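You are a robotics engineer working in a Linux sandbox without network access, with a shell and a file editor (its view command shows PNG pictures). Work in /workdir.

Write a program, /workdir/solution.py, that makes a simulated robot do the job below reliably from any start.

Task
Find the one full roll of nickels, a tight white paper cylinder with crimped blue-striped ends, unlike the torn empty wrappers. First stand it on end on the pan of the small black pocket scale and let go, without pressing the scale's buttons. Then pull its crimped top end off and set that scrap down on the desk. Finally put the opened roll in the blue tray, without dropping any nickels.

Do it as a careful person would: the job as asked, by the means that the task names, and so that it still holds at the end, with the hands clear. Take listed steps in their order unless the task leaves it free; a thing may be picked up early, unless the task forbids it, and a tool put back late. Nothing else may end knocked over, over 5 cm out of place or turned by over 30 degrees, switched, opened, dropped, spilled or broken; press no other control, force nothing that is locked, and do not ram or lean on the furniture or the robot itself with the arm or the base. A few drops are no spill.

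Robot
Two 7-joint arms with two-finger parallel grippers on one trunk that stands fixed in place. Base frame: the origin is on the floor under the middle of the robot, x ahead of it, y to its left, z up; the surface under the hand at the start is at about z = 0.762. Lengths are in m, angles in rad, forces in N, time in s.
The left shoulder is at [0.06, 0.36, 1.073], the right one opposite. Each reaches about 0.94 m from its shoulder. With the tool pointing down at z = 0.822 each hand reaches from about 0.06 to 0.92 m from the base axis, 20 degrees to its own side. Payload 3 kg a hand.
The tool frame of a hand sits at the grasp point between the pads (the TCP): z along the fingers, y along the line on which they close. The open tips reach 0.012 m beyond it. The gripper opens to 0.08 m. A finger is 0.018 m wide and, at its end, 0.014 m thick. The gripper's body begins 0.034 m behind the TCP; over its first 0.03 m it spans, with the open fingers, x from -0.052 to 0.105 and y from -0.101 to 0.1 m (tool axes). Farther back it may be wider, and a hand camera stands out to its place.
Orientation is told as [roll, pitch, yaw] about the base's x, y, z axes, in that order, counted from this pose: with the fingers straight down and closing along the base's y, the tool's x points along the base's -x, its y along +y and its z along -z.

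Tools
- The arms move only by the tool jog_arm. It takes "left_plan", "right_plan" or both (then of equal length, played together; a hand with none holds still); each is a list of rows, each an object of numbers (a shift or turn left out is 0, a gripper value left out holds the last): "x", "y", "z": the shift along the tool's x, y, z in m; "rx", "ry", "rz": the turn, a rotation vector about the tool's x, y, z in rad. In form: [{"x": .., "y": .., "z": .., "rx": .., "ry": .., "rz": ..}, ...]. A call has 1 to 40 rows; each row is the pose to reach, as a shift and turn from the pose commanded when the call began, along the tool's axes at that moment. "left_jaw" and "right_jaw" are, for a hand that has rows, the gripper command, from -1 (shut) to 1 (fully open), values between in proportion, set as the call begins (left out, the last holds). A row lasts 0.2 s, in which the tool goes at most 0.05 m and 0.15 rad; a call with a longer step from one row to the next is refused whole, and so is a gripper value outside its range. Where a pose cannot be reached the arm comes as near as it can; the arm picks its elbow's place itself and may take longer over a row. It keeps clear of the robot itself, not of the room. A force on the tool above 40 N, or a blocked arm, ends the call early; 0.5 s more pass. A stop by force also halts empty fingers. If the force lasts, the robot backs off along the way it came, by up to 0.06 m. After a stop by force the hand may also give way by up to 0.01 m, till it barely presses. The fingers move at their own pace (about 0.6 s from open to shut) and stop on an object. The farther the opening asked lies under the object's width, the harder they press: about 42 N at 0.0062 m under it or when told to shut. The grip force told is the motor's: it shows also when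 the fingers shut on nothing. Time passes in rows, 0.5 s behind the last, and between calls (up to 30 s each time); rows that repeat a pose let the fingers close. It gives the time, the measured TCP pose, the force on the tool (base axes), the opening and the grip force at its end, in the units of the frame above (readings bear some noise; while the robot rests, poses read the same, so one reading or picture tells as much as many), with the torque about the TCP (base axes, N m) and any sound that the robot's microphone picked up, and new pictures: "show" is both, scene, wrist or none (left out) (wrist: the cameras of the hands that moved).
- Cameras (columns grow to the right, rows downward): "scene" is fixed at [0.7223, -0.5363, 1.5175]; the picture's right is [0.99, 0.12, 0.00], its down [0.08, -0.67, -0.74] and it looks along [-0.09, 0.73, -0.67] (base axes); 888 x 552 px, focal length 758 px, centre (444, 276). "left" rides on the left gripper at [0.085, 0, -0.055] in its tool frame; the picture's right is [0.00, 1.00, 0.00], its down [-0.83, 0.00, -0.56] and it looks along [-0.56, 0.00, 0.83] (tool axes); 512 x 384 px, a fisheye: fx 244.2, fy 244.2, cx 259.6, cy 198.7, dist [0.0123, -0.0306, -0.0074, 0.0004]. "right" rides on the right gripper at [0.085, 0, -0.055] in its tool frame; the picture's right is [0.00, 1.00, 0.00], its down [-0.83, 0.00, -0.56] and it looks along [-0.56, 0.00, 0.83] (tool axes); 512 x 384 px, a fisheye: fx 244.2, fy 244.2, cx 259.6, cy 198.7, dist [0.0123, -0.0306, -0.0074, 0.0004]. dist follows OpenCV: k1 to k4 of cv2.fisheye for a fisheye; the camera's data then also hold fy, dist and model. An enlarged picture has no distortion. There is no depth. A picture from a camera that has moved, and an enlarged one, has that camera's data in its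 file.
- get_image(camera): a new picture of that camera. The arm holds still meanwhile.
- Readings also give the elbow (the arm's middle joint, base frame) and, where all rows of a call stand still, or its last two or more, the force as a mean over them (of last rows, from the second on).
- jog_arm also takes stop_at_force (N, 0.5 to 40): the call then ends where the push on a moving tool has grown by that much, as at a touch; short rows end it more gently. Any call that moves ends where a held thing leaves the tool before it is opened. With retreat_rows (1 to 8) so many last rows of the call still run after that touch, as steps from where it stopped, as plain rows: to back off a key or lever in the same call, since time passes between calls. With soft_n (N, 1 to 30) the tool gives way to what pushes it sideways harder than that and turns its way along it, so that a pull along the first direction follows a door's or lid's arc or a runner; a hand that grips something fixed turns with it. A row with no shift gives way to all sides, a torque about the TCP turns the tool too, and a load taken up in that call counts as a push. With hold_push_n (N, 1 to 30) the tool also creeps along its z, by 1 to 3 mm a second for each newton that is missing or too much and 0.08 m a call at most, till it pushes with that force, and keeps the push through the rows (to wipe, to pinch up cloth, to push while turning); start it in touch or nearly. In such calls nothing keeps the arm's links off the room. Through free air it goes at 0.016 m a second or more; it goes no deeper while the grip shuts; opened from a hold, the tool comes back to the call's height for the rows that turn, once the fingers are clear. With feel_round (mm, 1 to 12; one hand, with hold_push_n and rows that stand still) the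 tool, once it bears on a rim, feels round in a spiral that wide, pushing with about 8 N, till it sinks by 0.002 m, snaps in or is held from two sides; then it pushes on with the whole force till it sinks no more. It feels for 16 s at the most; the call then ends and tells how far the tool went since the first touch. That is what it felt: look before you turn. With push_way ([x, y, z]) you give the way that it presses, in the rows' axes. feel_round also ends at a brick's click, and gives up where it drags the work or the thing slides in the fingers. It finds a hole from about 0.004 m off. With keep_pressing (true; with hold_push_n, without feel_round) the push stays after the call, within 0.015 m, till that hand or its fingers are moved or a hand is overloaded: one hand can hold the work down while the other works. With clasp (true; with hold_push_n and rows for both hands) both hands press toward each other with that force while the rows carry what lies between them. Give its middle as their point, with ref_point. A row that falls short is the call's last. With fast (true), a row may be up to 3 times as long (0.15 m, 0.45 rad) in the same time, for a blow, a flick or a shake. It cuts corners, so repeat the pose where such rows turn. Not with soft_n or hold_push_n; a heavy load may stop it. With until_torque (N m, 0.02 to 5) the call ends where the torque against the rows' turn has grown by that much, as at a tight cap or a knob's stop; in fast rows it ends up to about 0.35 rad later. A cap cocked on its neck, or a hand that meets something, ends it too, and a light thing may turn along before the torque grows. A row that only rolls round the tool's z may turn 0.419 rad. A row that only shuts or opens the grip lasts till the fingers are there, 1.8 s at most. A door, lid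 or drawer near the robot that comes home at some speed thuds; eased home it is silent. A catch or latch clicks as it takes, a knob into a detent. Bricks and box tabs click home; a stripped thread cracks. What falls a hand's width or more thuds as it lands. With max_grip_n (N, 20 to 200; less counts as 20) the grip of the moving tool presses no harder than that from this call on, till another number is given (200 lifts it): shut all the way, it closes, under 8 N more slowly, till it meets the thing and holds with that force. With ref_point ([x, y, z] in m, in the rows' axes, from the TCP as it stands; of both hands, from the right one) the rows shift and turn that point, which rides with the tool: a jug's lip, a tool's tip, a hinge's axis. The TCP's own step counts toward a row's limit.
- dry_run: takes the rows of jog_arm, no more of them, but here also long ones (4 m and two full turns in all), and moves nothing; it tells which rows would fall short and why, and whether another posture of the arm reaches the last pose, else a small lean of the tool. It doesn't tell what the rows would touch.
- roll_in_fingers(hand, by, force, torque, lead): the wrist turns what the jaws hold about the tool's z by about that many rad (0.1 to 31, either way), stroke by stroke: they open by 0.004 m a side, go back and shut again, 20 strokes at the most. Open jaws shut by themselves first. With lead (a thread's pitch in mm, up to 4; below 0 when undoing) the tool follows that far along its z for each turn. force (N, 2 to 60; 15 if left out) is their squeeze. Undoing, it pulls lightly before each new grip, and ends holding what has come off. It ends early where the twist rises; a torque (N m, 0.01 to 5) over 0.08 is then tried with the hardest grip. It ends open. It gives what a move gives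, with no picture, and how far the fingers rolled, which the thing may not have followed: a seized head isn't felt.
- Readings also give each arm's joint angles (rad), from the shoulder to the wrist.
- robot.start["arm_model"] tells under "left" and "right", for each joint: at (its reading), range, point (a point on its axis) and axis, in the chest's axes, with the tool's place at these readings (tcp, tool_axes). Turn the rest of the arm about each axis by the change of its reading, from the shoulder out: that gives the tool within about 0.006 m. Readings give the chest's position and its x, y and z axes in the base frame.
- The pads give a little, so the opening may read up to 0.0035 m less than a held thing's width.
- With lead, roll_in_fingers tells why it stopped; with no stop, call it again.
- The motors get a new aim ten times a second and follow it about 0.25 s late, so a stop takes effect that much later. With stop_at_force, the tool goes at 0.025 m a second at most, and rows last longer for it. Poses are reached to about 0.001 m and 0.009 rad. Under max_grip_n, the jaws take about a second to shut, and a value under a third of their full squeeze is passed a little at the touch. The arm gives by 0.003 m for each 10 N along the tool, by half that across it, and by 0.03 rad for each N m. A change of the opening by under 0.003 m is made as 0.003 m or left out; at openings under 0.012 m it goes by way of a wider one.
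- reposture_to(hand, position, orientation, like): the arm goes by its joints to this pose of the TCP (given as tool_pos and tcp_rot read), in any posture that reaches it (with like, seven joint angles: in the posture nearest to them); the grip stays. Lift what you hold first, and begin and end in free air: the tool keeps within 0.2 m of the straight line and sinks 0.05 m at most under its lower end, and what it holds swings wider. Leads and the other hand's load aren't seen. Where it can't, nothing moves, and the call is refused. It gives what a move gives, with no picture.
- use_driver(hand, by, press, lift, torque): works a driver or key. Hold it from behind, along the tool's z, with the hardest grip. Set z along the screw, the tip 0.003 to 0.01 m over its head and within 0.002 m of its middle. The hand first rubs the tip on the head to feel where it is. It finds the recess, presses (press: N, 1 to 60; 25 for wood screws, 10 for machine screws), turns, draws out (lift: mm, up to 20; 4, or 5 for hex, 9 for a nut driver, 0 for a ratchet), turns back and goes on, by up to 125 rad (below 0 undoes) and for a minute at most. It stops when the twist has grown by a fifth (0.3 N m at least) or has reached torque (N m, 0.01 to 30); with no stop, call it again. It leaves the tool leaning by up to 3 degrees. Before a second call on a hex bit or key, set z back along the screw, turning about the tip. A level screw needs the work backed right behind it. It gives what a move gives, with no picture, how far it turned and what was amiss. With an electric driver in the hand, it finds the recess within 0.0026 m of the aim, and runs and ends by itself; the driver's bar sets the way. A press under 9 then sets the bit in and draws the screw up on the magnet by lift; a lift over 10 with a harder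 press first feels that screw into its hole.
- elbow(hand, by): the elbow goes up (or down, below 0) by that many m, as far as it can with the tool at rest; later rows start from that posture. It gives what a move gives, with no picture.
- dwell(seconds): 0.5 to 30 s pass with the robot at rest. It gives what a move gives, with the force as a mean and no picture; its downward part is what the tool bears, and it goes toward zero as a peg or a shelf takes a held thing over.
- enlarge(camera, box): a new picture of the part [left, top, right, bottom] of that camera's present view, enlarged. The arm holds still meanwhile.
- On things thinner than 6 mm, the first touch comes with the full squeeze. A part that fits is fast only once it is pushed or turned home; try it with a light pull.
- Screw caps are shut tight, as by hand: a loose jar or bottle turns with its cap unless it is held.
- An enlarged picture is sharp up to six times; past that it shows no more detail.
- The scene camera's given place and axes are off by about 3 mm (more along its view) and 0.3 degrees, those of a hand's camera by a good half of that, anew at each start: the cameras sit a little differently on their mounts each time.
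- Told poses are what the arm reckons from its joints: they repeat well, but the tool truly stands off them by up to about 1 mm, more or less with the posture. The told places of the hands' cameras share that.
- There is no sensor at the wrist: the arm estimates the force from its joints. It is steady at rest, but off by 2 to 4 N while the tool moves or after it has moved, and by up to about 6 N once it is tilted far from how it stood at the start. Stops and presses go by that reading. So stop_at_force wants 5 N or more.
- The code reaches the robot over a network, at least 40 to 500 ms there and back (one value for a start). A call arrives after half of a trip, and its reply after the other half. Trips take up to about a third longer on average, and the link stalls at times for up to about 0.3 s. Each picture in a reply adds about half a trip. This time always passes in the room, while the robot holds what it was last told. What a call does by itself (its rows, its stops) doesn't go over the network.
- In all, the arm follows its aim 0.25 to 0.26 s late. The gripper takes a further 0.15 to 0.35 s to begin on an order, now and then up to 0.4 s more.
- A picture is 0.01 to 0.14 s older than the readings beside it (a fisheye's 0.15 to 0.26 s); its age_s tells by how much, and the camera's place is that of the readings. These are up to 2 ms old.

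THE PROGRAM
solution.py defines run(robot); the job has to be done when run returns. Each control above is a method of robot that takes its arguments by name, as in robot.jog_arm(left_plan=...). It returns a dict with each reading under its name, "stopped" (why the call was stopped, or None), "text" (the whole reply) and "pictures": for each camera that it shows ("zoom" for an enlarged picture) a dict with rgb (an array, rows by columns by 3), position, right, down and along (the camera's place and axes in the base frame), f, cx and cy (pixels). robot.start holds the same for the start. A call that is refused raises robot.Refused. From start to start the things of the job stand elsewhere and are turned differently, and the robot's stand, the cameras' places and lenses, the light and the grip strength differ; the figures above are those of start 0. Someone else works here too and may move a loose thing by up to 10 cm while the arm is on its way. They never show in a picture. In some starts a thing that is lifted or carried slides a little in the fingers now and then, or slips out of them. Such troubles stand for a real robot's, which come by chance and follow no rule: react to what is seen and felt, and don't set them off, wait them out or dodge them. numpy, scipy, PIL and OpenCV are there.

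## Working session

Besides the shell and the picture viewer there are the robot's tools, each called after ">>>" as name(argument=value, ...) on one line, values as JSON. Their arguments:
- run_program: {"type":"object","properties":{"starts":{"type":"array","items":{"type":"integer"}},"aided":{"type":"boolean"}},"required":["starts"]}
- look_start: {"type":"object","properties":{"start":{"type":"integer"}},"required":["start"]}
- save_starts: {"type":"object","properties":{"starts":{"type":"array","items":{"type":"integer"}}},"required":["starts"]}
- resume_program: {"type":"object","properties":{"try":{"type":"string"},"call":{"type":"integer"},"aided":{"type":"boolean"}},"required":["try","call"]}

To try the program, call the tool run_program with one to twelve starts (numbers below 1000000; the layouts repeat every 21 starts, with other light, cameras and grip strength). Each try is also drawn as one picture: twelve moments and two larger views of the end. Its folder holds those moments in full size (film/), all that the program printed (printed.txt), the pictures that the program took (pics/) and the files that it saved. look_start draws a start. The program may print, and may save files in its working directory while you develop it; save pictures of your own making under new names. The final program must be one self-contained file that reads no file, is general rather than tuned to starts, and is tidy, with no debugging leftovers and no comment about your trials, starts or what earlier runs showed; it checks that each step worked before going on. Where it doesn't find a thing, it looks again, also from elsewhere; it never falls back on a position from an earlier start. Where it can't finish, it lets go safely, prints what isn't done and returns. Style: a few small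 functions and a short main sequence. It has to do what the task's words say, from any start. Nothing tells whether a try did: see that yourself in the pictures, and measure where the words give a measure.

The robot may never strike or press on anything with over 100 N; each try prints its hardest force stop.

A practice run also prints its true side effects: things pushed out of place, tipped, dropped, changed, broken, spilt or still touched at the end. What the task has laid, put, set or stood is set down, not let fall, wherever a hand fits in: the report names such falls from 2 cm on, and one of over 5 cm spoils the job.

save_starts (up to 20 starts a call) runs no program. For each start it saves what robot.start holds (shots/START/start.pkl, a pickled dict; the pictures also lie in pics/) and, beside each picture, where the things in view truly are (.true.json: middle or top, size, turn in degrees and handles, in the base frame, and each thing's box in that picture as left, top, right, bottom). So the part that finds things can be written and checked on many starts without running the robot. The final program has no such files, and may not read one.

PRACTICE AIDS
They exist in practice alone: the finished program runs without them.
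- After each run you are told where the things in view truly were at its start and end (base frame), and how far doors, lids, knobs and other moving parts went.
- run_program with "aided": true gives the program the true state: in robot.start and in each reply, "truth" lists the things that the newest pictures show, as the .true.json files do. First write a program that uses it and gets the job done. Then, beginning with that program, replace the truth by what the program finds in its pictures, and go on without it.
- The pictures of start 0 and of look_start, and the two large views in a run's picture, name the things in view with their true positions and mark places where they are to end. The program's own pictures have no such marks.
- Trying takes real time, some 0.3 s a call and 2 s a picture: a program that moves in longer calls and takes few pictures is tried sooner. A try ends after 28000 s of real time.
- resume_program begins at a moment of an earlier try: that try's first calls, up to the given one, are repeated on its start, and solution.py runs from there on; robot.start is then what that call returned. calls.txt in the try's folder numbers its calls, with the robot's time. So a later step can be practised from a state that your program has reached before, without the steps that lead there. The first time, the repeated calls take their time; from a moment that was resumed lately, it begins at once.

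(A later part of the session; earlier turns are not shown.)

View /tmp/s.png

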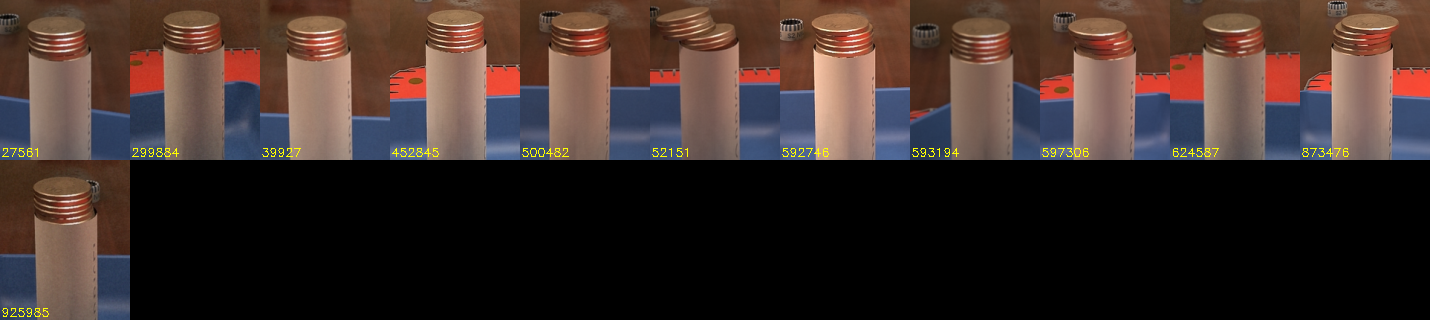

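```bash
cd /workdir && cmp solution.py dev/main_v7.py && echo same && wc -l solution.py && cat solution.py
```

```text
same
599 solution.py
"""Weigh a roll of nickels, pull its crimped end off and stand it in the blue tray.

The right hand holds the roll upright throughout; the left hand looks on and pulls the end off.
Things are found by fitting their shapes to the pictures. A roll is six numbers: its centre and
the unit vector to its top. The place of the pan or the tray is (x, y, yaw).
"""
import cv2
import numpy as np
from scipy.spatial.transform import Rotation

HANDS = ('left', 'right')
LEFT, UP = np.array([0.0, 1.0, 0.0]), np.array([0.0, 0.0, 1.0])
RIGHT_SHOULDER = np.array([0.06, -0.36])
HANDY = np.array([0.5, 0.2, 0.762])  # where the left hand works with ease
DESK, TRAY_FLOOR, TRAY_RIM, PAN = 0.762, 0.767, 0.790, 0.780  # heights
RADIUS, LENGTH, BAND, STRIPES = 0.0114, 0.0794, 0.005, 18  # the roll and its striped ends
BUTTON = (-0.072, 0.028)  # the scale's green button, from the middle of its pan
STANDPOINTS = {'left': ((0.50, 0.30, 72), (0.46, 0.16, 88), (0.58, 0.16, 72), (0.44, 0.34, 88)),  # x, y, pitch
               'right': ((0.50, -0.18, 72), (0.46, -0.10, 88), (0.62, -0.10, 72), (0.60, -0.32, 72))}
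TRIES = 5
RANDOM = np.random.default_rng(0)


class Setback(Exception):
    """A step did not work and may be tried again."""


# ---------------------------------------------------------------- geometry

def unit(v):
    return v / np.maximum(np.linalg.norm(v, axis=-1, keepdims=True), 1e-9)


def apart(a, b):
    return np.linalg.norm(a[:2] - b[:2])


def heading(azimuth):
    return np.array([np.cos(np.radians(azimuth)), np.sin(np.radians(azimuth)), 0.0])


def outward(point):
    """Azimuth in degrees from the right shoulder to a point."""
    x, y = point[:2] - RIGHT_SHOULDER
    return np.degrees(np.arctan2(y, x))


def pointing(azimuth, pitch):
    """Tool axes for fingers that point `pitch` degrees below level, with the camera underneath."""
    cos, sin = np.cos(np.radians(pitch)), np.sin(np.radians(pitch))
    x, z = -sin * heading(azimuth) - cos * UP, cos * heading(azimuth) - sin * UP
    return np.c_[x, np.cross(z, x), z]


def foot_of(roll):
    return roll[:3] - roll[3:] * LENGTH / 2


def lean_of(roll):
    return np.degrees(np.arccos(np.clip(roll[5], -1, 1)))


def grid(xs, ys, z):
    return np.stack(np.broadcast_arrays(xs[:, None], ys, z), -1)


def placed(places, points):
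    """Points given in a flat thing's own frame, for each of its places."""
    points = np.asarray(points)
    flat = places[:, :1] + 1j * places[:, 1:2] + np.exp(1j * places[:, 2:]) * (points[:, 0] + 1j * points[:, 1])
    return np.stack(np.broadcast_arrays(flat.real, flat.imag, points[:, 2]), -1)


def border(half_x, half_y, z):
    return [(half_x * a, half_y * b, z)
            for s in np.linspace(-0.8, 0.8, 6) for a, b in ((s, -1), (s, 1), (-1, s), (1, s))]


# ---------------------------------------------------------------- the robot

class Bot:
    """The robot in base-frame terms, with what is known of the roll and the tray."""

    def __init__(self, robot):
        self.robot, self.reply = robot, robot.start
        self.aim = {hand: self.pose(hand) for hand in HANDS}
        self.views = {name: (picture, self.aim.get(name)) for name, picture in robot.start['pictures'].items()}
        self.heard = ''
        self.tray = None
        self.standing = None  # the roll where it last stood
        self.grip = None  # the roll in the right tool's frame
        self.ends = 2  # the striped ends that the roll has
        self.pinch_height = 0.005  # of the left grasp point above the roll's top

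    def pose(self, hand):
        axes = Rotation.from_euler('xyz', self.reply[hand + '_tcp_rot']).as_matrix() @ np.diag([-1.0, 1.0, -1.0])
        return np.array(self.reply[hand + '_tool_pos']), axes

    def holds(self, hand):
        return self.reply[hand + '_grip_force'] > 8 and 0.012 < self.reply[hand + '_finger_gap'] < 0.028

    def tension(self):
        return (self.reply['right_wrist_force'][2] - self.reply['left_wrist_force'][2]) / 2

    def follow(self, paths, **options):
        """Take hands through rows of base-frame shifts and turns; tell whether they got to the end."""
        for hand, path in paths.items():
            origin, axes = self.aim[hand]
            rows = (path.reshape(-1, 3) @ axes).reshape(-1, 6).tolist()
            options[hand + '_plan'] = [dict(zip(('x', 'y', 'z', 'rx', 'ry', 'rz'), row)) for row in rows]
        self.reply = self.robot.jog_arm(**{key: value for key, value in options.items() if value is not None})
        self.heard += ''.join(line for line in self.reply['text'].splitlines() if line.startswith('heard'))
        for hand, path in paths.items():
            origin, axes = self.aim[hand]
            self.aim[hand] = origin + path[-1, :3], Rotation.from_rotvec(path[-1, 3:]).as_matrix() @ axes
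        short = max(np.linalg.norm(self.pose(hand)[0] - self.aim[hand][0]) for hand in paths)
        if self.reply['stopped'] or short > 0.008:
            self.aim = {hand: self.pose(hand) for hand in HANDS}
            return False
        return True

    def move(self, hand, position, axes=None, step=0.035, pause=0, jaw=None, stop=None):
        """Go straight to a pose, and tell whether the hand got there."""
        shift = position - self.aim[hand][0]
        turn = np.zeros(3) if axes is None else Rotation.from_matrix(axes @ self.aim[hand][1].T).as_rotvec()
        count = int(min(max(np.linalg.norm(shift) / step, np.linalg.norm(turn) / 0.09) + 1, 40 - pause))
        path = np.outer(np.minimum(np.arange(1, count + pause + 1) / count, 1), np.r_[shift, turn])
        return self.follow({hand: path}, stop_at_force=stop, **{hand + '_jaw': jaw})

    def shift(self, hand, by, **options):
        return self.move(hand, self.aim[hand][0] + by, **options)

    def jaws(self, hand, opening):
        self.shift(hand, 0, jaw=opening, pause=5)

    def look(self, camera):
        return prepared(self.robot.get_image(camera=camera)['pictures'][camera])

    def camera(self, name):
        """A camera's data at the present pose, without taking a picture."""
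        picture, then = self.views[name]
        if then is None:
            return picture
        position, axes = self.pose(name)
        turn = axes @ then[1].T
        return dict(picture, position=position + turn @ (picture['position'] - then[0]),
                    **{key: turn @ picture[key] for key in ('right', 'down', 'along')})

    def zoom(self, name, point, radius):
        """An enlarged picture of a ball round a point, or None if that is out of view."""
        camera = self.camera(name)
        size = np.array(camera['rgb'].shape[1::-1])
        middle = np.ravel(pixels(camera, point[None]))
        half = camera['f'] * np.arctan(radius / np.linalg.norm(point - camera['position']))
        if (middle < 0).any() or (middle > size).any():
            return None
        box = np.r_[np.maximum(middle - half, 0), np.minimum(middle + half, size)].astype(int).tolist()
        return prepared(self.robot.enlarge(camera=name, box=box)['pictures']['zoom'])

    def held(self):
        position, axes = self.pose('right')
        return np.r_[position + axes @ self.grip[:3], axes @ self.grip[3:]]

    def note_held(self, roll):
        """Remember how the roll sits in the right hand; the pads centre it sideways."""
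        position, axes = self.pose('right')
        self.grip = np.r_[(roll[:3] - position) @ axes * [1, 0, 1], unit(roll[3:] @ axes * [1, 0, 1])]


# ---------------------------------------------------------------- seeing

def prepared(picture):
    """Add logarithmic colours, balanced so that the brightest things in the picture are white."""
    log = np.log(cv2.GaussianBlur(np.float32(picture['rgb']), (0, 0), 0.7) + 10)
    unclipped = log[log.max(-1) <= max(np.log(260), np.median(log.max(-1)))]
    white = np.median(unclipped[unclipped[:, 1] >= np.percentile(unclipped[:, 1], 95)], axis=0)
    return dict(picture, log=log - white)


def pixels(picture, points):
    """Where points show in a picture; those behind the gripper's body or fingers fall far outside."""
    axes = np.float32([picture['right'], picture['down'], picture['along']])
    x, y, z = np.moveaxis(np.float32(points - picture['position']) @ axes.T, -1, 0)
    if picture.get('model') == 'fisheye':
        off_axis = np.maximum(np.hypot(x, y), 1e-9)
        angle = np.minimum(np.arctan2(off_axis, z), 1.4)
        scale = angle * np.polyval(np.float32([*picture['dist'][::-1], 1]), angle ** 2) / off_axis
    else:
        scale = 1 / np.maximum(z, 1e-4)
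    hidden = (y > 0.78 * z) | (y > 0.25 * z) & (y < 0.55 * z) & picture.get('between_fingers', False)
    scale = picture['f'] * np.where(hidden, 1e4, scale)
    return np.float32(picture['cx'] + x * scale), np.float32(picture['cy'] + y * scale)


def colours(picture, points):
    """Logarithmic colours at a table of points, NaN where they are out of sight."""
    return cv2.remap(picture['log'], *pixels(picture, points), cv2.INTER_LINEAR, borderValue=(np.nan,) * 3)


def soft(contrast, scale):
    return np.nan_to_num(np.tanh(contrast / scale))


def blue(seen):
    return np.clip(np.nan_to_num(seen[..., 2] - seen[..., 0] - 0.2) / 0.25, 0, 1)


def green(seen):
    return np.clip(np.nan_to_num(seen[..., 1] - np.maximum(seen[..., 0], seen[..., 2])) / 0.12, 0, 1)


def climb(score, start, spread, rounds):
    """Maximise score(guesses, tolerance) by the cross-entropy method, with a shrinking tolerance."""
    mean, cover = start, np.diag(np.square(spread))
    for k in range(rounds):
        guesses = RANDOM.multivariate_normal(mean, cover, 400, method='eigh')
        scores = score(guesses, 0.003 * 0.8 ** k)
        best = guesses[np.argsort(-scores)[:30]]
        mean, cover = best.mean(0), 0.8 * np.cov(best.T) + 0.3 * cover
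    return mean, scores.max()


def on_roll(picture, rolls, along, across, front):
    """Colours at points along each roll's axis, across it and toward the camera."""
    centres, axes = rolls[:, :3], unit(rolls[:, 3:])
    side = unit(np.cross(axes, picture['position'] - centres))
    local = np.stack(np.broadcast_arrays(along[:, None], across, front), -1)
    points = centres[:, None] + local.reshape(-1, 3) @ np.stack([axes, side, np.cross(side, axes)], 1)
    return colours(picture, points).reshape(len(rolls), *local.shape)


def roll_outline(picture, rolls, margin):
    """How sharply both long sides stand out, and how mottled the paper and the ground beside it are."""
    across = np.array([-RADIUS - margin, RADIUS + margin, -RADIUS + margin, RADIUS - margin])
    seen = on_roll(picture, rolls, np.linspace(-0.036, 0.036, 16), across, 0)
    outside, inside = seen[:, :, :2], seen[:, :, 2:]
    sharp = np.sqrt(soft(np.linalg.norm(outside - inside, axis=-1), 0.6).mean(1).prod(1))
    mottled = sum(np.linalg.norm(part.std((1, 2)), axis=-1) for part in (outside[:, :8], inside[:, 3:-3]))
    return sharp, np.tanh(np.nan_to_num(mottled, nan=9) / 0.8)


def roll_bands(picture, rolls, margin):
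    """How purely striped the foot and the top are, and how much darker than the paper between."""
    turn = np.linspace(-2.5, 2.5, 20, endpoint=False) * 2 * np.pi / STRIPES
    inset = np.array([BAND / 2, BAND - min(margin, 0.002), BAND + margin, 0.014])
    along = np.r_[inset - LENGTH / 2, LENGTH / 2 - inset]
    rings = on_roll(picture, rolls, along, RADIUS * np.sin(turn), RADIUS * np.cos(turn))[..., 0].reshape(-1, 2, 4, 20)
    purity = np.nan_to_num(np.abs(rings @ np.exp(1j * STRIPES * turn)) / 10 / (np.sqrt(2) * rings.std(-1) + 0.05))
    level = rings.mean(-1)
    return purity[..., :3] @ [0.5, 0.5, -0.5], soft(level[..., 3] - level[..., 0], 0.3).mean(1)


def fit_roll(picture, guess, ends, lean):
    """The roll near a guess, or None unless it shows its outline and so many striped ends."""
    finest = 1.3 * np.linalg.norm(guess[:3] - picture['position']) / picture['f']

    def score(rolls, tolerance):
        margin = max(tolerance, finest)
        stripes, dark = roll_bands(picture, rolls, margin)
        sharp = roll_outline(picture, rolls, margin)[0]
        return sharp + np.maximum(stripes, 0.3).mean(1) + 0.5 * dark * (tolerance > 0.0015)

    for shift in (0.006, 0.003, 0.012):
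        roll = climb(score, guess, np.repeat([shift, lean], 3), 18)[0]
        roll = np.r_[roll[:3], unit(roll[3:])]
        stripes = roll_bands(picture, roll[None], finest)[0][0]
        if stripes[:ends].min() > 0.42 and roll_outline(picture, roll[None], finest + 0.0003)[0][0] > 0.28:
            return roll
    return None


def close_look(bot, camera, guess, ends, between_fingers=False, lean=0.07):
    picture = bot.zoom(camera, guess[:3], 0.06)
    return picture and fit_roll(dict(picture, between_fingers=between_fingers), guess, ends, lean)


def spot_roll(bot, camera):
    """The roll where it last stood, or else a plain standing cylinder that proves to have its stripes."""
    roll = None if bot.standing is None else close_look(bot, camera, bot.standing, bot.ends)
    if roll is not None:
        return roll
    picture = bot.look(camera)
    centres = grid(np.arange(0.35, 1.0, 0.003), np.arange(-0.55, 0.55, 0.003), DESK + LENGTH / 2).reshape(-1, 3)
    rolls = np.c_[centres, np.tile(UP, (len(centres), 1))]
    scores = np.concatenate([np.subtract(*roll_outline(picture, part, 0.004)) for part in np.array_split(rolls, 20)])
    for _ in range(4):
        guess = rolls[scores.argmax()]
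        roll = close_look(bot, camera, guess, bot.ends)
        if roll is not None:
            return roll
        scores[np.linalg.norm(centres - guess[:3], axis=1) < 0.025] = -np.inf
    return None


def tray_score(picture, places, tolerance):
    """A blue rectangle of the tray's size."""
    inside, outside, floor = (blue(colours(picture, placed(places, border(0.063 + grow, 0.048 + grow, TRAY_RIM))))
                              for grow in (-0.003 - tolerance, 0.003 + tolerance, -0.025))
    return 0.8 * (inside * (1 - outside)).mean(1) + 0.2 * floor.mean(1)


def scale_score(picture, places, tolerance):
    """A green button, a bright display and a square pan that is brighter than the case round it."""
    def seen(points):
        return colours(picture, placed(places, points))

    button = green(seen([(BUTTON[0] + a, BUTTON[1] + b, 0.775) for a in (-0.003, 0.003) for b in (-0.004, 0.004)]))
    display, before, behind = (seen([(a, b, 0.774) for b in (-0.015, 0, 0.015)])[..., 1]
                               for a in (-0.054, -0.064, -0.044))
    pan, case = (seen(border(half, half, PAN))[..., 1] for half in (0.032 - tolerance, 0.036))
    marks = button, soft(display - np.maximum(before, behind), 0.3), soft(pan - case, 0.3)
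    return sum(mark.mean(1) for mark in marks) / 3


def fit_flat(picture, score, colour, mark, least):
    """The place of a flat thing that shows a colour at a mark of its own, or None."""
    points = grid(np.arange(0.3, 1.0, 0.002), np.arange(-0.55, 0.55, 0.002), PAN)
    spots = points[cv2.blur(colour(colours(picture, points)), (3, 3)) > 0.5]
    if not len(spots):
        return None
    places = np.c_[RANDOM.choice(spots, 20000)[:, :2], RANDOM.uniform(-np.pi, np.pi, 20000)]
    places[:, :2] = placed(places, [(-mark[0], -mark[1], 0)])[:, 0, :2]
    start = places[score(picture, places, 0.004).argmax()]
    place, best = climb(lambda guesses, tolerance: score(picture, guesses, tolerance), start, [0.004, 0.004, 0.08], 8)
    return place if best > least else None


def spot_tray(bot, camera):
    return fit_flat(bot.look(camera), tray_score, blue, (0, 0), 0.62)


def spot_scale(bot, camera):
    return fit_flat(bot.look(camera), scale_score, green, BUTTON, 0.75)


def cluttered(picture, points):
    """Which of a table of points on the desk show anything but bare wood."""
    seen = colours(picture, points)
    edges = cv2.morphologyEx(seen, cv2.MORPH_GRADIENT, np.ones((3, 3))).max(-1)
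    return (edges > 0.45) | (seen[..., 0] - seen[..., 1] > 0.65) | (blue(seen) > 0.5) | np.isnan(seen[..., 0])


def spot_bare_desk(bot, camera):
    """A point of bare wood to the left of the held roll, with room for the hand behind it."""
    points = grid(np.arange(0.36, 0.74, 0.004), np.arange(-0.3, 0.56, 0.004), DESK)
    free = cv2.dilate(np.uint8(cluttered(bot.look(camera), points)), np.ones((21, 48)), anchor=(12, 10)) == 0
    distance = np.linalg.norm(points - HANDY, axis=-1)
    free &= (points[..., 1] > bot.held()[1] + 0.13) & (distance < 0.2)
    return points[free][distance[free].argmin()] if free.any() else None


def bare_floor(picture, tray):
    """The tray's middle or, if something lies there, a clear place beside it."""
    places = tray + np.array([0 * UP] + [0.026 * heading(azimuth) for azimuth in range(180, 361, 45)])
    foot = [radius * heading(azimuth) + TRAY_FLOOR * UP for radius in (0.007, 0.014) for azimuth in range(0, 360, 30)]
    clear = blue(colours(picture, placed(places, foot))).mean(1)
    return places[np.argmax(clear > clear.max() - 0.04)]


def cameras(bot, hand, first):
    """Cameras to look with: the first ones as they stand, then a hand's from one standpoint after another."""
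    yield from first
    for x, y, pitch in STANDPOINTS[hand]:
        bot.move(hand, np.array([x, y, 1.04]), pointing(0, pitch))
        yield from (hand, 'scene')


def find(bot, what, spot, hand, first=()):
    for camera in cameras(bot, hand, first):
        found = spot(bot, camera)
        if found is not None:
            return found
    raise Setback(f'the {what} was not found')


def find_roll(bot):
    bot.standing = find(bot, 'standing roll', spot_roll, 'right', () if bot.standing is None else HANDS[::-1])
    return bot.standing


def scale_again(bot):
    return find(bot, 'scale', spot_scale, 'left', ['right'])


def tray_again(bot):
    if bot.holds('right'):
        bot.move('left', foot_of(bot.held()) + 0.14 * LEFT + 0.17 * UP, pointing(-90, 60))
    bot.tray = find(bot, 'tray', spot_tray, 'left', ['left'])
    return bot.tray


# ---------------------------------------------------------------- handling

def release(bot, hand):
    """Open the fingers, draw them back along their length and lift the hand clear."""
    bot.jaws(hand, 0.4)
    bot.shift(hand, -0.06 * bot.aim[hand][1][:, 2], step=0.012)
    bot.shift(hand, 0.06 * UP, step=0.02)


def touch_down(bot, hand, position, axes):
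    """Lower the load gently until it meets the ground near the given pose."""
    bot.move(hand, position + 0.007 * UP, axes, step=0.008)
    for _ in range(3):
        bot.move(hand, position - 0.012 * UP, axes, step=0.001, stop=5)
        if bot.reply['stopped'] and bot.pose(hand)[0][2] < position[2] + 0.005 and bot.holds(hand):
            return
    bot.shift(hand, 0.05 * UP, step=0.012)
    raise Setback(f'the {hand} hand felt no ground where it should')


def reach_round(bot, roll, pitch, height):
    """Bring the open fingers round the standing roll, looking at it anew on the way."""
    azimuth = outward(roll)
    axes = pointing(azimuth, pitch)
    for back in (0.13, 0.06, 0):
        grip = foot_of(roll) + height * roll[3:] - 0.006 * heading(azimuth)
        if not bot.move('right', grip - back * axes[:, 2], axes, step=0.035 if back else 0.015, jaw=0.5):
            raise Setback('the roll is out of reach')
        seen = close_look(bot, 'right', roll, bot.ends if back else 1)
        if seen is None or (not back and apart(seen, roll) > 0.008):
            raise Setback('the roll is no longer where it was')
        if back:
            roll = seen if lean_of(seen) > 2.5 else np.r_[seen[:3], UP]
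    return roll


def hold_roll(bot, pitch=40, height=0.050):
    """Have the roll in the right hand, gripped so high above its foot."""
    if bot.holds('right'):
        return
    roll = reach_round(bot, find_roll(bot), pitch, height)
    bot.jaws('right', -1)
    bot.note_held(roll)
    bot.shift('right', 0.035 * UP, step=0.012)
    check_grip(bot)


def check_grip(bot):
    """Make sure that the roll is still held, and take note if it has slid in the fingers."""
    roll = bot.held()
    seen = close_look(bot, 'right', roll, 1, between_fingers=True, lean=0.1) if bot.holds('right') else None
    if seen is None:
        raise Setback('the roll is not seen in the fingers')
    turned = np.linalg.norm(seen[3:] - roll[3:]) > 0.12
    if turned or abs(foot_of(seen)[2] - foot_of(roll)[2]) > 0.002:
        axis = seen[3:] if turned else roll[3:]
        bot.note_held(np.r_[foot_of(seen) + axis * LENGTH / 2, axis])


def upright_pose(bot, place, level, azimuth):
    """The right hand's pose that has the held roll upright with its foot at a place and level."""
    pitch = np.degrees(np.arctan2(-bot.grip[5], -bot.grip[3]))
    axes = pointing(azimuth, np.clip(pitch, 38, 65))
    return np.r_[place[:2], level] - axes @ foot_of(bot.grip), axes


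def hover(bot, place, level, azimuth, look_again):
    """Carry the roll over a place, until a fresh look agrees that the place is still there."""
    for _ in range(TRIES):
        arrived = bot.move('right', *upright_pose(bot, place, level, azimuth), step=0.018)
        check_grip(bot)
        if not arrived:
            raise Setback('the way is blocked or out of reach')
        aimed, place = place, look_again(bot)
        if apart(place, aimed) < 0.015:
            return place
    raise Setback('the place keeps changing')


def stand_down(bot, place, level, azimuth):
    touch_down(bot, 'right', *upright_pose(bot, place, level, azimuth))
    bot.standing = bot.held()
    release(bot, 'right')


def measure_grip(bot):
    """Place the held roll with both hands' cameras; tell whether it sits well for opening."""
    bot.move('left', foot_of(bot.held()) + 0.07 * LEFT + 0.11 * UP, pointing(-90, 43), jaw=0.2)
    by_left = close_look(bot, 'left', bot.held(), 2)
    by_right = None if by_left is None else close_look(bot, 'right', by_left, 1, between_fingers=True, lean=0)
    if by_right is None:
        raise Setback('the top of the roll cannot be made out')
    bot.note_held((by_left + by_right) / 2)
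    roll = bot.held()
    return lean_of(roll) < 5 and 0.043 < bot.pose('right')[0][2] - foot_of(roll)[2] < 0.056


def draw_loose(bot, pinch, axis):
    """Draw the pinched end up until it is heard or felt to come loose; return how far, or None."""
    slack = bot.tension()
    for rise in (0.011, 0.0125, 0.014):
        drawn = bot.holds('left') and bot.move('left', pinch + rise * axis, step=0.001, stop=18) and bot.holds('left')
        if 'pop' in bot.heard or (drawn and bot.tension() < slack + 4):
            return rise
        if not drawn:
            break
    return None


def pinch_and_pull(bot):
    """Pinch the roll's top with the left finger tips and pull it clear; tell whether it came off.

    Both hands sink as the end comes free, so that the bared coins settle softly on the roll.
    """
    roll = bot.held()
    pinch = roll[:3] + (LENGTH / 2 + bot.pinch_height) * roll[3:] + 0.0035 * LEFT
    if bot.move('left', pinch + 0.03 * LEFT, step=0.015) and bot.move('left', pinch, step=0.005, stop=8):
        bot.jaws('left', -1)
    rise = draw_loose(bot, pinch, roll[3:])
    if rise is None:
        return False
    sink, parted, down = np.array([0.036, 0.062, 0.097]), np.array([0.011, 0.021, 0.022]), np.r_[-UP, 0, 0, 0]
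    bot.follow({'left': np.outer(sink, down), 'right': np.outer(sink + parted - rise, down)})
    return True


# ---------------------------------------------------------------- the job

def stand_on_scale(bot):
    pan = find(bot, 'scale', spot_scale, 'left')
    if bot.tray is None:
        bot.tray = find(bot, 'tray', spot_tray, 'right')
    hold_roll(bot, pitch=50, height=0.053)
    azimuth = outward(pan)
    pan = hover(bot, pan, PAN + 0.03, azimuth, scale_again)
    stand_down(bot, pan, PAN - 0.002, azimuth)
    if apart(find_roll(bot), scale_again(bot)) > 0.025:
        raise Setback('the roll is not on the pan')


def pull_end_off(bot):
    hold_roll(bot)
    hover(bot, bot.tray, TRAY_RIM + 0.15, 90, tray_again)
    if not measure_grip(bot):
        stand_on_scale(bot)
        raise Setback('the roll needs a fresh grip')
    if not pinch_and_pull(bot):
        bot.pinch_height += 0.003 if bot.reply['stopped'] or bot.holds('left') else -0.003
        release(bot, 'left')
        raise Setback('the end did not come off')
    bot.ends = 1
    bot.shift('left', -0.05 * bot.aim['left'][1][:, 2], step=0.008)


def set_scrap_down(bot):
    if not bot.holds('left'):
        raise Setback('the scrap is neither in the fingers nor seen on the desk')
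    spot = find(bot, 'bare desk', spot_bare_desk, 'left')
    axes = pointing(-90, 60)
    bot.move('left', spot + 0.12 * UP, axes)
    bot.move('left', spot + 0.04 * UP, axes, step=0.02)
    touch_down(bot, 'left', spot + 0.024 * UP, axes)
    release(bot, 'left')
    near = np.arange(-0.024, 0.025, 0.004)
    if cluttered(bot.look('left'), spot + grid(near, near, 0)).mean() < 0.1:
        raise Setback('the scrap is not seen on the desk')


def stand_in_tray(bot):
    if bot.holds('right'):
        tray = hover(bot, bot.tray, TRAY_RIM + 0.012, 90, tray_again)
        stand_down(bot, bare_floor(bot.look('left'), tray), TRAY_FLOOR, 90)
    if apart(find_roll(bot), tray_again(bot)) > 0.04:
        hold_roll(bot)
        raise Setback('the roll is not in the tray')


def attempt(bot, step):
    """Try a step a few times; return None once it has worked, else the last reason why not."""
    for _ in range(TRIES):
        try:
            return step(bot)
        except (Setback, bot.robot.Refused) as setback:
            reason = str(setback)
        for hand in HANDS:
            if not bot.holds(hand) and bot.aim[hand][0][2] < 0.9:
                release(bot, hand)
    return reason


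def let_go(bot):
    """Lower whatever is still held until it rests, and leave it there."""
    for hand in HANDS:
        if bot.holds(hand):
            bot.move(hand, np.r_[bot.aim[hand][0][:2], DESK], step=0.005, stop=9)
            release(bot, hand)


def run(robot):
    bot = Bot(robot)
    steps = [stand_on_scale, pull_end_off, set_scrap_down, stand_in_tray]
    for done, step in enumerate(steps):
        reason = attempt(bot, step)
        if reason:
            let_go(bot)
            print('Not done:', ', '.join(rest.__name__.replace('_', ' ') for rest in steps[done:]), '-', reason)
            return
    print('All steps taken, but something was heard to fall.' if 'thud' in bot.heard else 'Done.')
```

```bash
cd /workdir && cat dev/final.py && python3 dev/final.py 064; ls -la /tmp/s.png; ls
```

```text
# per try: roll on the pan (hand withdrawn), scrap on the desk, opened roll in the tray
import sys,glob,cv2,json,numpy as np
sys.path.insert(0,'/workdir/dev')
cols=[]
for d in sorted(f for a in sys.argv[1:] for f in glob.glob(f'/workdir/runs/{a}*')):
    Z=sorted(glob.glob(d+'/pics/*zoom.png'));F=sorted(glob.glob(d+'/pics/*.png'))
    def pos(f):return np.array(json.load(open(f[:-4]+'.json'))['position'])
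    R=[f for f in F if f.endswith('right.png') and pos(f)[1]>0 and pos(f)[0]>0.55]
    onpan=F[F.index(R[1])-1]
    def crop(f,a,b,c,e,size):
        im=cv2.imread(f)[::-1,::-1];h,w=im.shape[:2]
        return cv2.resize(im[int(a*h):int(b*h),int(c*w):int(e*w)],size,interpolation=cv2.INTER_AREA).copy()
    L=[f for f in F if f.endswith('left.png') and abs(pos(f)[1]-0.33)<0.04 and pos(f)[2]<0.95]
    L=L or Z[-1:]
    a=crop(onpan,0.05,1,.15,.85,(140,190));b=crop(L[0],.62,.92,.37,.62,(140,126));c=crop(Z[-1],.05,.92,.3,.7,(140,304))
    cv2.putText(a,d.split('start')[-1],(3,14),0,0.5,(0,255,255),1);cols.append(np.vstack([a,b,c]))
    print(d.split('/')[-1],open(d+'/printed.txt').read().strip(), 'thud' in open(d+'/calls.txt').read())
cv2.imwrite('/tmp/s.png',np.hstack(cols))
064_start27561 Done. False
064_start299884 Done. False
064_start39927 Done. False
064_start452845 Done. False
064_start500482 Done. False
064_start52151 Done. False
064_start592746 Done. False
064_start593194 Done. False
064_start597306 Done. False
064_start624587 Done. False
064_start873476 Done. False
064_start925985 Done. False
-rw-r--r-- 1 agent agent 1356210 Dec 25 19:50 /tmp/s.png
dev
pics
runs
shots
solution.py
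start0
```

View /tmp/s.png

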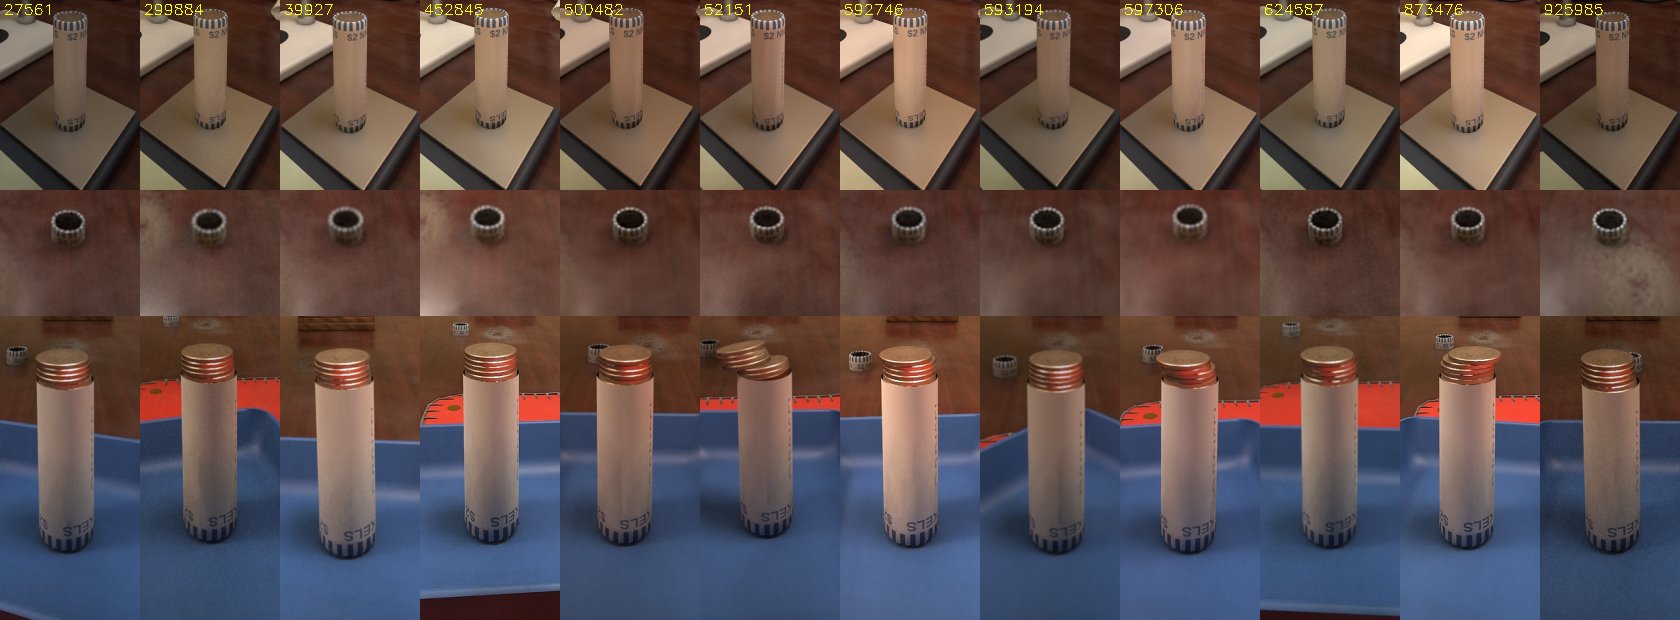

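>>> run_program(starts=[212910,637699,855176,616113,354727,652571,697953,476950,508304,138558,834268,112163])

```text
start 212910: the program ran to its end; ended at 111 s after 72 calls; force stops 0; side effects: none; picture: runs/065_start212910/film.png
truly, at the start (base frame, m): nickel roll middle [0.873, -0.057, 0.803], turned -90.0 degrees; scale pan top [0.75, 0.17, 0.78], turned -90.0 degrees; coin tray middle [0.548, -0.111, 0.776], turned 49.0 degrees; nickel middle [0.648, -0.251, 0.763], turned -90.0 degrees; nickel middle [0.65, -0.31, 0.763], turned -80.0 degrees; scale power button middle [0.678, 0.198, 0.775], slid to -0.0 (shut 0.0, open 0.002); focus ring middle [0.788, 0.34, 0.896], turned to 0.0 degrees (shut 0.0, open 180.0); small loupe lens middle [0.713, -0.328, 0.771], turned to -0.0 degrees (shut 0.0, open -170.0); folding loupe middle [0.72, -0.319, 0.771], turned -90.0 degrees; scale tare button middle [0.678, 0.142, 0.775], slid to -0.0 (shut 0.0, open 0.002); large loupe lens middle [0.734, -0.287, 0.771], turned to -145.0 degrees (shut 0.0, open -170.0); nickel middle [0.651, -0.187, 0.763], turned -10.0 degrees; nickel middle [0.65, -0.377, 0.763], turned -100.0 degrees; nickel middle [0.649, -0.163, 0.763], turned -5.0 degrees; nickel middle [0.649, -0.4, 0.763], turned -75.0 degrees; nickel middle [0.648, -0.136, 0.763], turned -12.0 degrees
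truly, at the end (base frame, m): nickel roll middle [0.547, -0.109, 0.807], turned -23.0 degrees; scale pan top [0.75, 0.17, 0.78], turned -90.0 degrees; coin tray middle [0.548, -0.111, 0.776], turned 49.0 degrees; nickel middle [0.649, -0.163, 0.763], turned -5.0 degrees; nickel middle [0.648, -0.136, 0.763], turned -12.0 degrees; nickel middle [0.651, -0.187, 0.763], turned -10.0 degrees; nickel middle [0.646, -0.11, 0.763], turned -20.0 degrees; nickel middle [0.644, -0.086, 0.763], turned -15.0 degrees; nickel middle [0.648, -0.251, 0.763], turned -90.0 degrees; scale tare button middle [0.678, 0.142, 0.775], slid to -0.0 (shut 0.0, open 0.002); large loupe lens middle [0.734, -0.287, 0.771], turned to -145.0 degrees (shut 0.0, open -170.0); crimped wrapper end middle [0.5, 0.202, 0.767], turned -24.0 degrees; folding loupe middle [0.72, -0.319, 0.771], turned -90.0 degrees; small loupe lens middle [0.713, -0.328, 0.771], turned to -0.0 degrees (shut 0.0, open -170.0); scale power button middle [0.678, 0.198, 0.775], slid to -0.0 (shut 0.0, open 0.002); pocket scale middle [0.73, 0.17, 0.767], turned -90.0 degrees
truly, parts that move: scale power button slides from 0 (shut) to 2 (open) mm: -0 at the start, -0 to -0 on the way, -0 at the end; focus ring turns from 0 (shut) to 180 (open) degrees: 0 at the start, 0 to 0 on the way, 0 at the end; small loupe lens turns from 0 (shut) to -170 (open) degrees: -0 at the start, -0 to -0 on the way, -0 at the end; scale tare button slides from 0 (shut) to 2 (open) mm: -0 at the start, -0 to -0 on the way, -0 at the end; large loupe lens turns from 0 (shut) to -170 (open) degrees: -145 at the start, -145 to -145 on the way, -145 at the end; coin case lid turns from 0 (shut) to 105 (open) degrees: -0 at the start, -0 to -0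 on the way, -0 at the end; microscope power button slides from 0 (shut) to 2 (open) mm: -0 at the start, -0 to -0 on the way, -0 at the end; scale pan slides from 0 (shut) to 3 (open) mm: 0 at the start, 0 to 2.6 on the way, 0 at the end
Done.

start 637699: the program ran to its end; ended at 118 s after 71 calls; force stops 0; side effects: none; picture: runs/065_start637699/film.png
truly, at the start (base frame, m): nickel roll middle [0.873, -0.006, 0.803], turned -90.0 degrees; scale pan top [0.75, 0.22, 0.78], turned -90.0 degrees; coin tray middle [0.556, 0.014, 0.776], turned -172.0 degrees; scale power button middle [0.678, 0.248, 0.775], slid to -0.0 (shut 0.0, open 0.002); focus ring middle [0.788, 0.39, 0.896], turned to 0.0 degrees (shut 0.0, open 180.0); scale tare button middle [0.678, 0.192, 0.775], slid to -0.0 (shut 0.0, open 0.002); microscope power button middle [0.742, 0.335, 0.777], slid to -0.0 (shut 0.0, open 0.002); coin microscope middle [0.8, 0.39, 0.896], turned -90.0 degrees; pocket scale middle [0.73, 0.22, 0.767], turned -90.0 degrees; scale pan middle [0.75, 0.22, 0.779], slid to 0.0 (shut 0.0, open 0.003); nickel middle [0.651, -0.26, 0.763], turned -80.0 degrees; nickel middle [0.648, -0.201, 0.763], turned -90.0 degrees; coin case lid middle [0.569, 0.535, 0.785], turned to -0.0 degrees (shut 0.0, open 105.0); nickel middle [0.602, 0.519, 0.773], turned -70.0 degrees; nickel middle [0.65, -0.327, 0.763], turned -100.0 degrees; nickel middle [0.649, -0.35, 0.763], turned -75.0 degrees
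truly, at the end (base frame, m): nickel roll middle [0.557, 0.018, 0.807], turned -25.0 degrees; scale pan top [0.75, 0.22, 0.78], turned -90.0 degrees; coin tray middle [0.556, 0.014, 0.776], turned -172.0 degrees; nickel middle [0.644, -0.036, 0.763], turned -15.0 degrees; nickel middle [0.646, -0.06, 0.763], turned -20.0 degrees; nickel middle [0.648, -0.086, 0.763], turned -12.0 degrees; nickel middle [0.649, -0.112, 0.763], turned -5.0 degrees; nickel middle [0.651, -0.137, 0.763], turned -10.0 degrees; crimped wrapper end middle [0.5, 0.204, 0.767], turned -26.0 degrees; scale tare button middle [0.678, 0.192, 0.775], slid to -0.0 (shut 0.0, open 0.002); nickel middle [0.648, -0.201, 0.763], turned -90.0 degrees; scale power button middle [0.678, 0.248, 0.775], slid to -0.0 (shut 0.0, open 0.002); pocket scale middle [0.73, 0.22, 0.767], turned -90.0 degrees; scale pan middle [0.75, 0.22, 0.779], slid to 0.0 (shut 0.0, open 0.003); nickel middle [0.651, -0.26, 0.763], turned -80.0 degrees; large loupe lens middle [0.734, -0.237, 0.771], turned to -145.0 degrees (shut 0.0, open -170.0)
truly, parts that move: scale power button slides from 0 (shut) to 2 (open) mm: -0 at the start, -0 to -0 on the way, -0 at the end; focus ring turns from 0 (shut) to 180 (open) degrees: 0 at the start, 0 to 0 on the way, 0 at the end; scale tare button slides from 0 (shut) to 2 (open) mm: -0 at the start, -0 to -0 on the way, -0 at the end; microscope power button slides from 0 (shut) to 2 (open) mm: -0 at the start, -0 to -0 on the way, -0 at the end; scale pan slides from 0 (shut) to 3 (open) mm: 0 at the start, 0 to 2.7 on the way, 0 at the end; coin case lid turns from 0 (shut) to 105 (open) degrees: -0 at the start, -0 to -0 on the way, -0 at the end; small loupe lens turns from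 0 (shut) to -170 (open) degrees: -0 at the start, -0 to -0 on the way, -0 at the end; large loupe lens turns from 0 (shut) to -170 (open) degrees: -145 at the start, -145 to -145 on the way, -145 at the end
Done.

start 855176: the program ran to its end; ended at 117 s after 71 calls; force stops 0; side effects: none; picture: runs/065_start855176/film.png
truly, at the start (base frame, m): nickel roll middle [0.873, -0.057, 0.803], turned -90.0 degrees; scale pan top [0.75, 0.17, 0.78], turned -90.0 degrees; coin tray middle [0.548, -0.049, 0.776], turned -16.0 degrees; scale power button middle [0.678, 0.198, 0.775], slid to -0.0 (shut 0.0, open 0.002); scale tare button middle [0.678, 0.142, 0.775], slid to -0.0 (shut 0.0, open 0.002); focus ring middle [0.788, 0.34, 0.896], turned to 0.0 degrees (shut 0.0, open 180.0); nickel middle [0.648, -0.251, 0.763], turned -90.0 degrees; nickel middle [0.651, -0.187, 0.763], turned -10.0 degrees; nickel middle [0.649, -0.163, 0.763], turned -5.0 degrees; nickel middle [0.648, -0.136, 0.763], turned -12.0 degrees; nickel middle [0.65, -0.31, 0.763], turned -80.0 degrees; nickel middle [0.646, -0.11, 0.763], turned -20.0 degrees; pocket scale middle [0.73, 0.17, 0.767], turned -90.0 degrees; nickel middle [0.644, -0.086, 0.763], turned -15.0 degrees; scale pan middle [0.75, 0.17, 0.779], slid to 0.0 (shut 0.0, open 0.003); microscope power button middle [0.742, 0.285, 0.777], slid to -0.0 (shut 0.0, open 0.002)
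truly, at the end (base frame, m): nickel roll middle [0.547, -0.048, 0.807], turned -22.0 degrees; scale pan top [0.75, 0.17, 0.78], turned -90.0 degrees; coin tray middle [0.548, -0.049, 0.776], turned -16.0 degrees; nickel middle [0.644, -0.086, 0.763], turned -15.0 degrees; nickel middle [0.646, -0.11, 0.763], turned -20.0 degrees; nickel middle [0.648, -0.136, 0.763], turned -12.0 degrees; nickel middle [0.649, -0.163, 0.763], turned -5.0 degrees; nickel middle [0.651, -0.187, 0.763], turned -10.0 degrees; crimped wrapper end middle [0.5, 0.203, 0.767], turned -22.0 degrees; scale tare button middle [0.678, 0.142, 0.775], slid to -0.0 (shut 0.0, open 0.002); scale power button middle [0.678, 0.198, 0.775], slid to -0.0 (shut 0.0, open 0.002); pocket scale middle [0.73, 0.17, 0.767], turned -90.0 degrees; scale pan middle [0.75, 0.17, 0.779], slid to 0.0 (shut 0.0, open 0.003); large loupe lens middle [0.734, -0.287, 0.771], turned to -145.0 degrees (shut 0.0, open -170.0); folding loupe middle [0.72, -0.319, 0.771], turned -90.0 degrees; microscope power button middle [0.742, 0.285, 0.777], slid to -0.0 (shut 0.0, open 0.002)
truly, parts that move: scale power button slides from 0 (shut) to 2 (open) mm: -0 at the start, -0 to -0 on the way, -0 at the end; scale tare button slides from 0 (shut) to 2 (open) mm: -0 at the start, -0 to -0 on the way, -0 at the end; focus ring turns from 0 (shut) to 180 (open) degrees: 0 at the start, 0 to 0 on the way, 0 at the end; scale pan slides from 0 (shut) to 3 (open) mm: 0 at the start, 0 to 3 on the way, 0 at the end; microscope power button slides from 0 (shut) to 2 (open) mm: -0 at the start, -0 to -0 on the way, -0 at the end; coin case lid turns from 0 (shut) to 105 (open) degrees: -0 at the start, -0 to -0 on the way, -0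 at the end; large loupe lens turns from 0 (shut) to -170 (open) degrees: -145 at the start, -145 to -145 on the way, -145 at the end
Done.

start 616113: the program ran to its end; ended at 95 s after 71 calls; force stops 0; side effects: none; picture: runs/065_start616113/film.png
truly, at the start (base frame, m): nickel roll middle [0.873, -0.057, 0.803], turned -90.0 degrees; scale pan top [0.75, 0.17, 0.78], turned -90.0 degrees; coin tray middle [0.553, -0.07, 0.776], turned 4.0 degrees; nickel middle [0.65, -0.31, 0.763], turned -80.0 degrees; focus ring middle [0.788, 0.34, 0.896], turned to 0.0 degrees (shut 0.0, open 180.0); scale power button middle [0.678, 0.198, 0.775], slid to -0.0 (shut 0.0, open 0.002); nickel middle [0.648, -0.251, 0.763], turned -90.0 degrees; nickel middle [0.65, -0.377, 0.763], turned -100.0 degrees; nickel middle [0.649, -0.4, 0.763], turned -75.0 degrees; small loupe lens middle [0.713, -0.328, 0.771], turned to -0.0 degrees (shut 0.0, open -170.0); scale tare button middle [0.678, 0.142, 0.775], slid to -0.0 (shut 0.0, open 0.002); folding loupe middle [0.72, -0.319, 0.771], turned -90.0 degrees; nickel middle [0.649, -0.423, 0.763], turned -85.0 degrees; large loupe lens middle [0.734, -0.287, 0.771], turned to -145.0 degrees (shut 0.0, open -170.0); nickel middle [0.651, -0.187, 0.763], turned -10.0 degrees; coin microscope middle [0.8, 0.34, 0.896], turned -90.0 degrees
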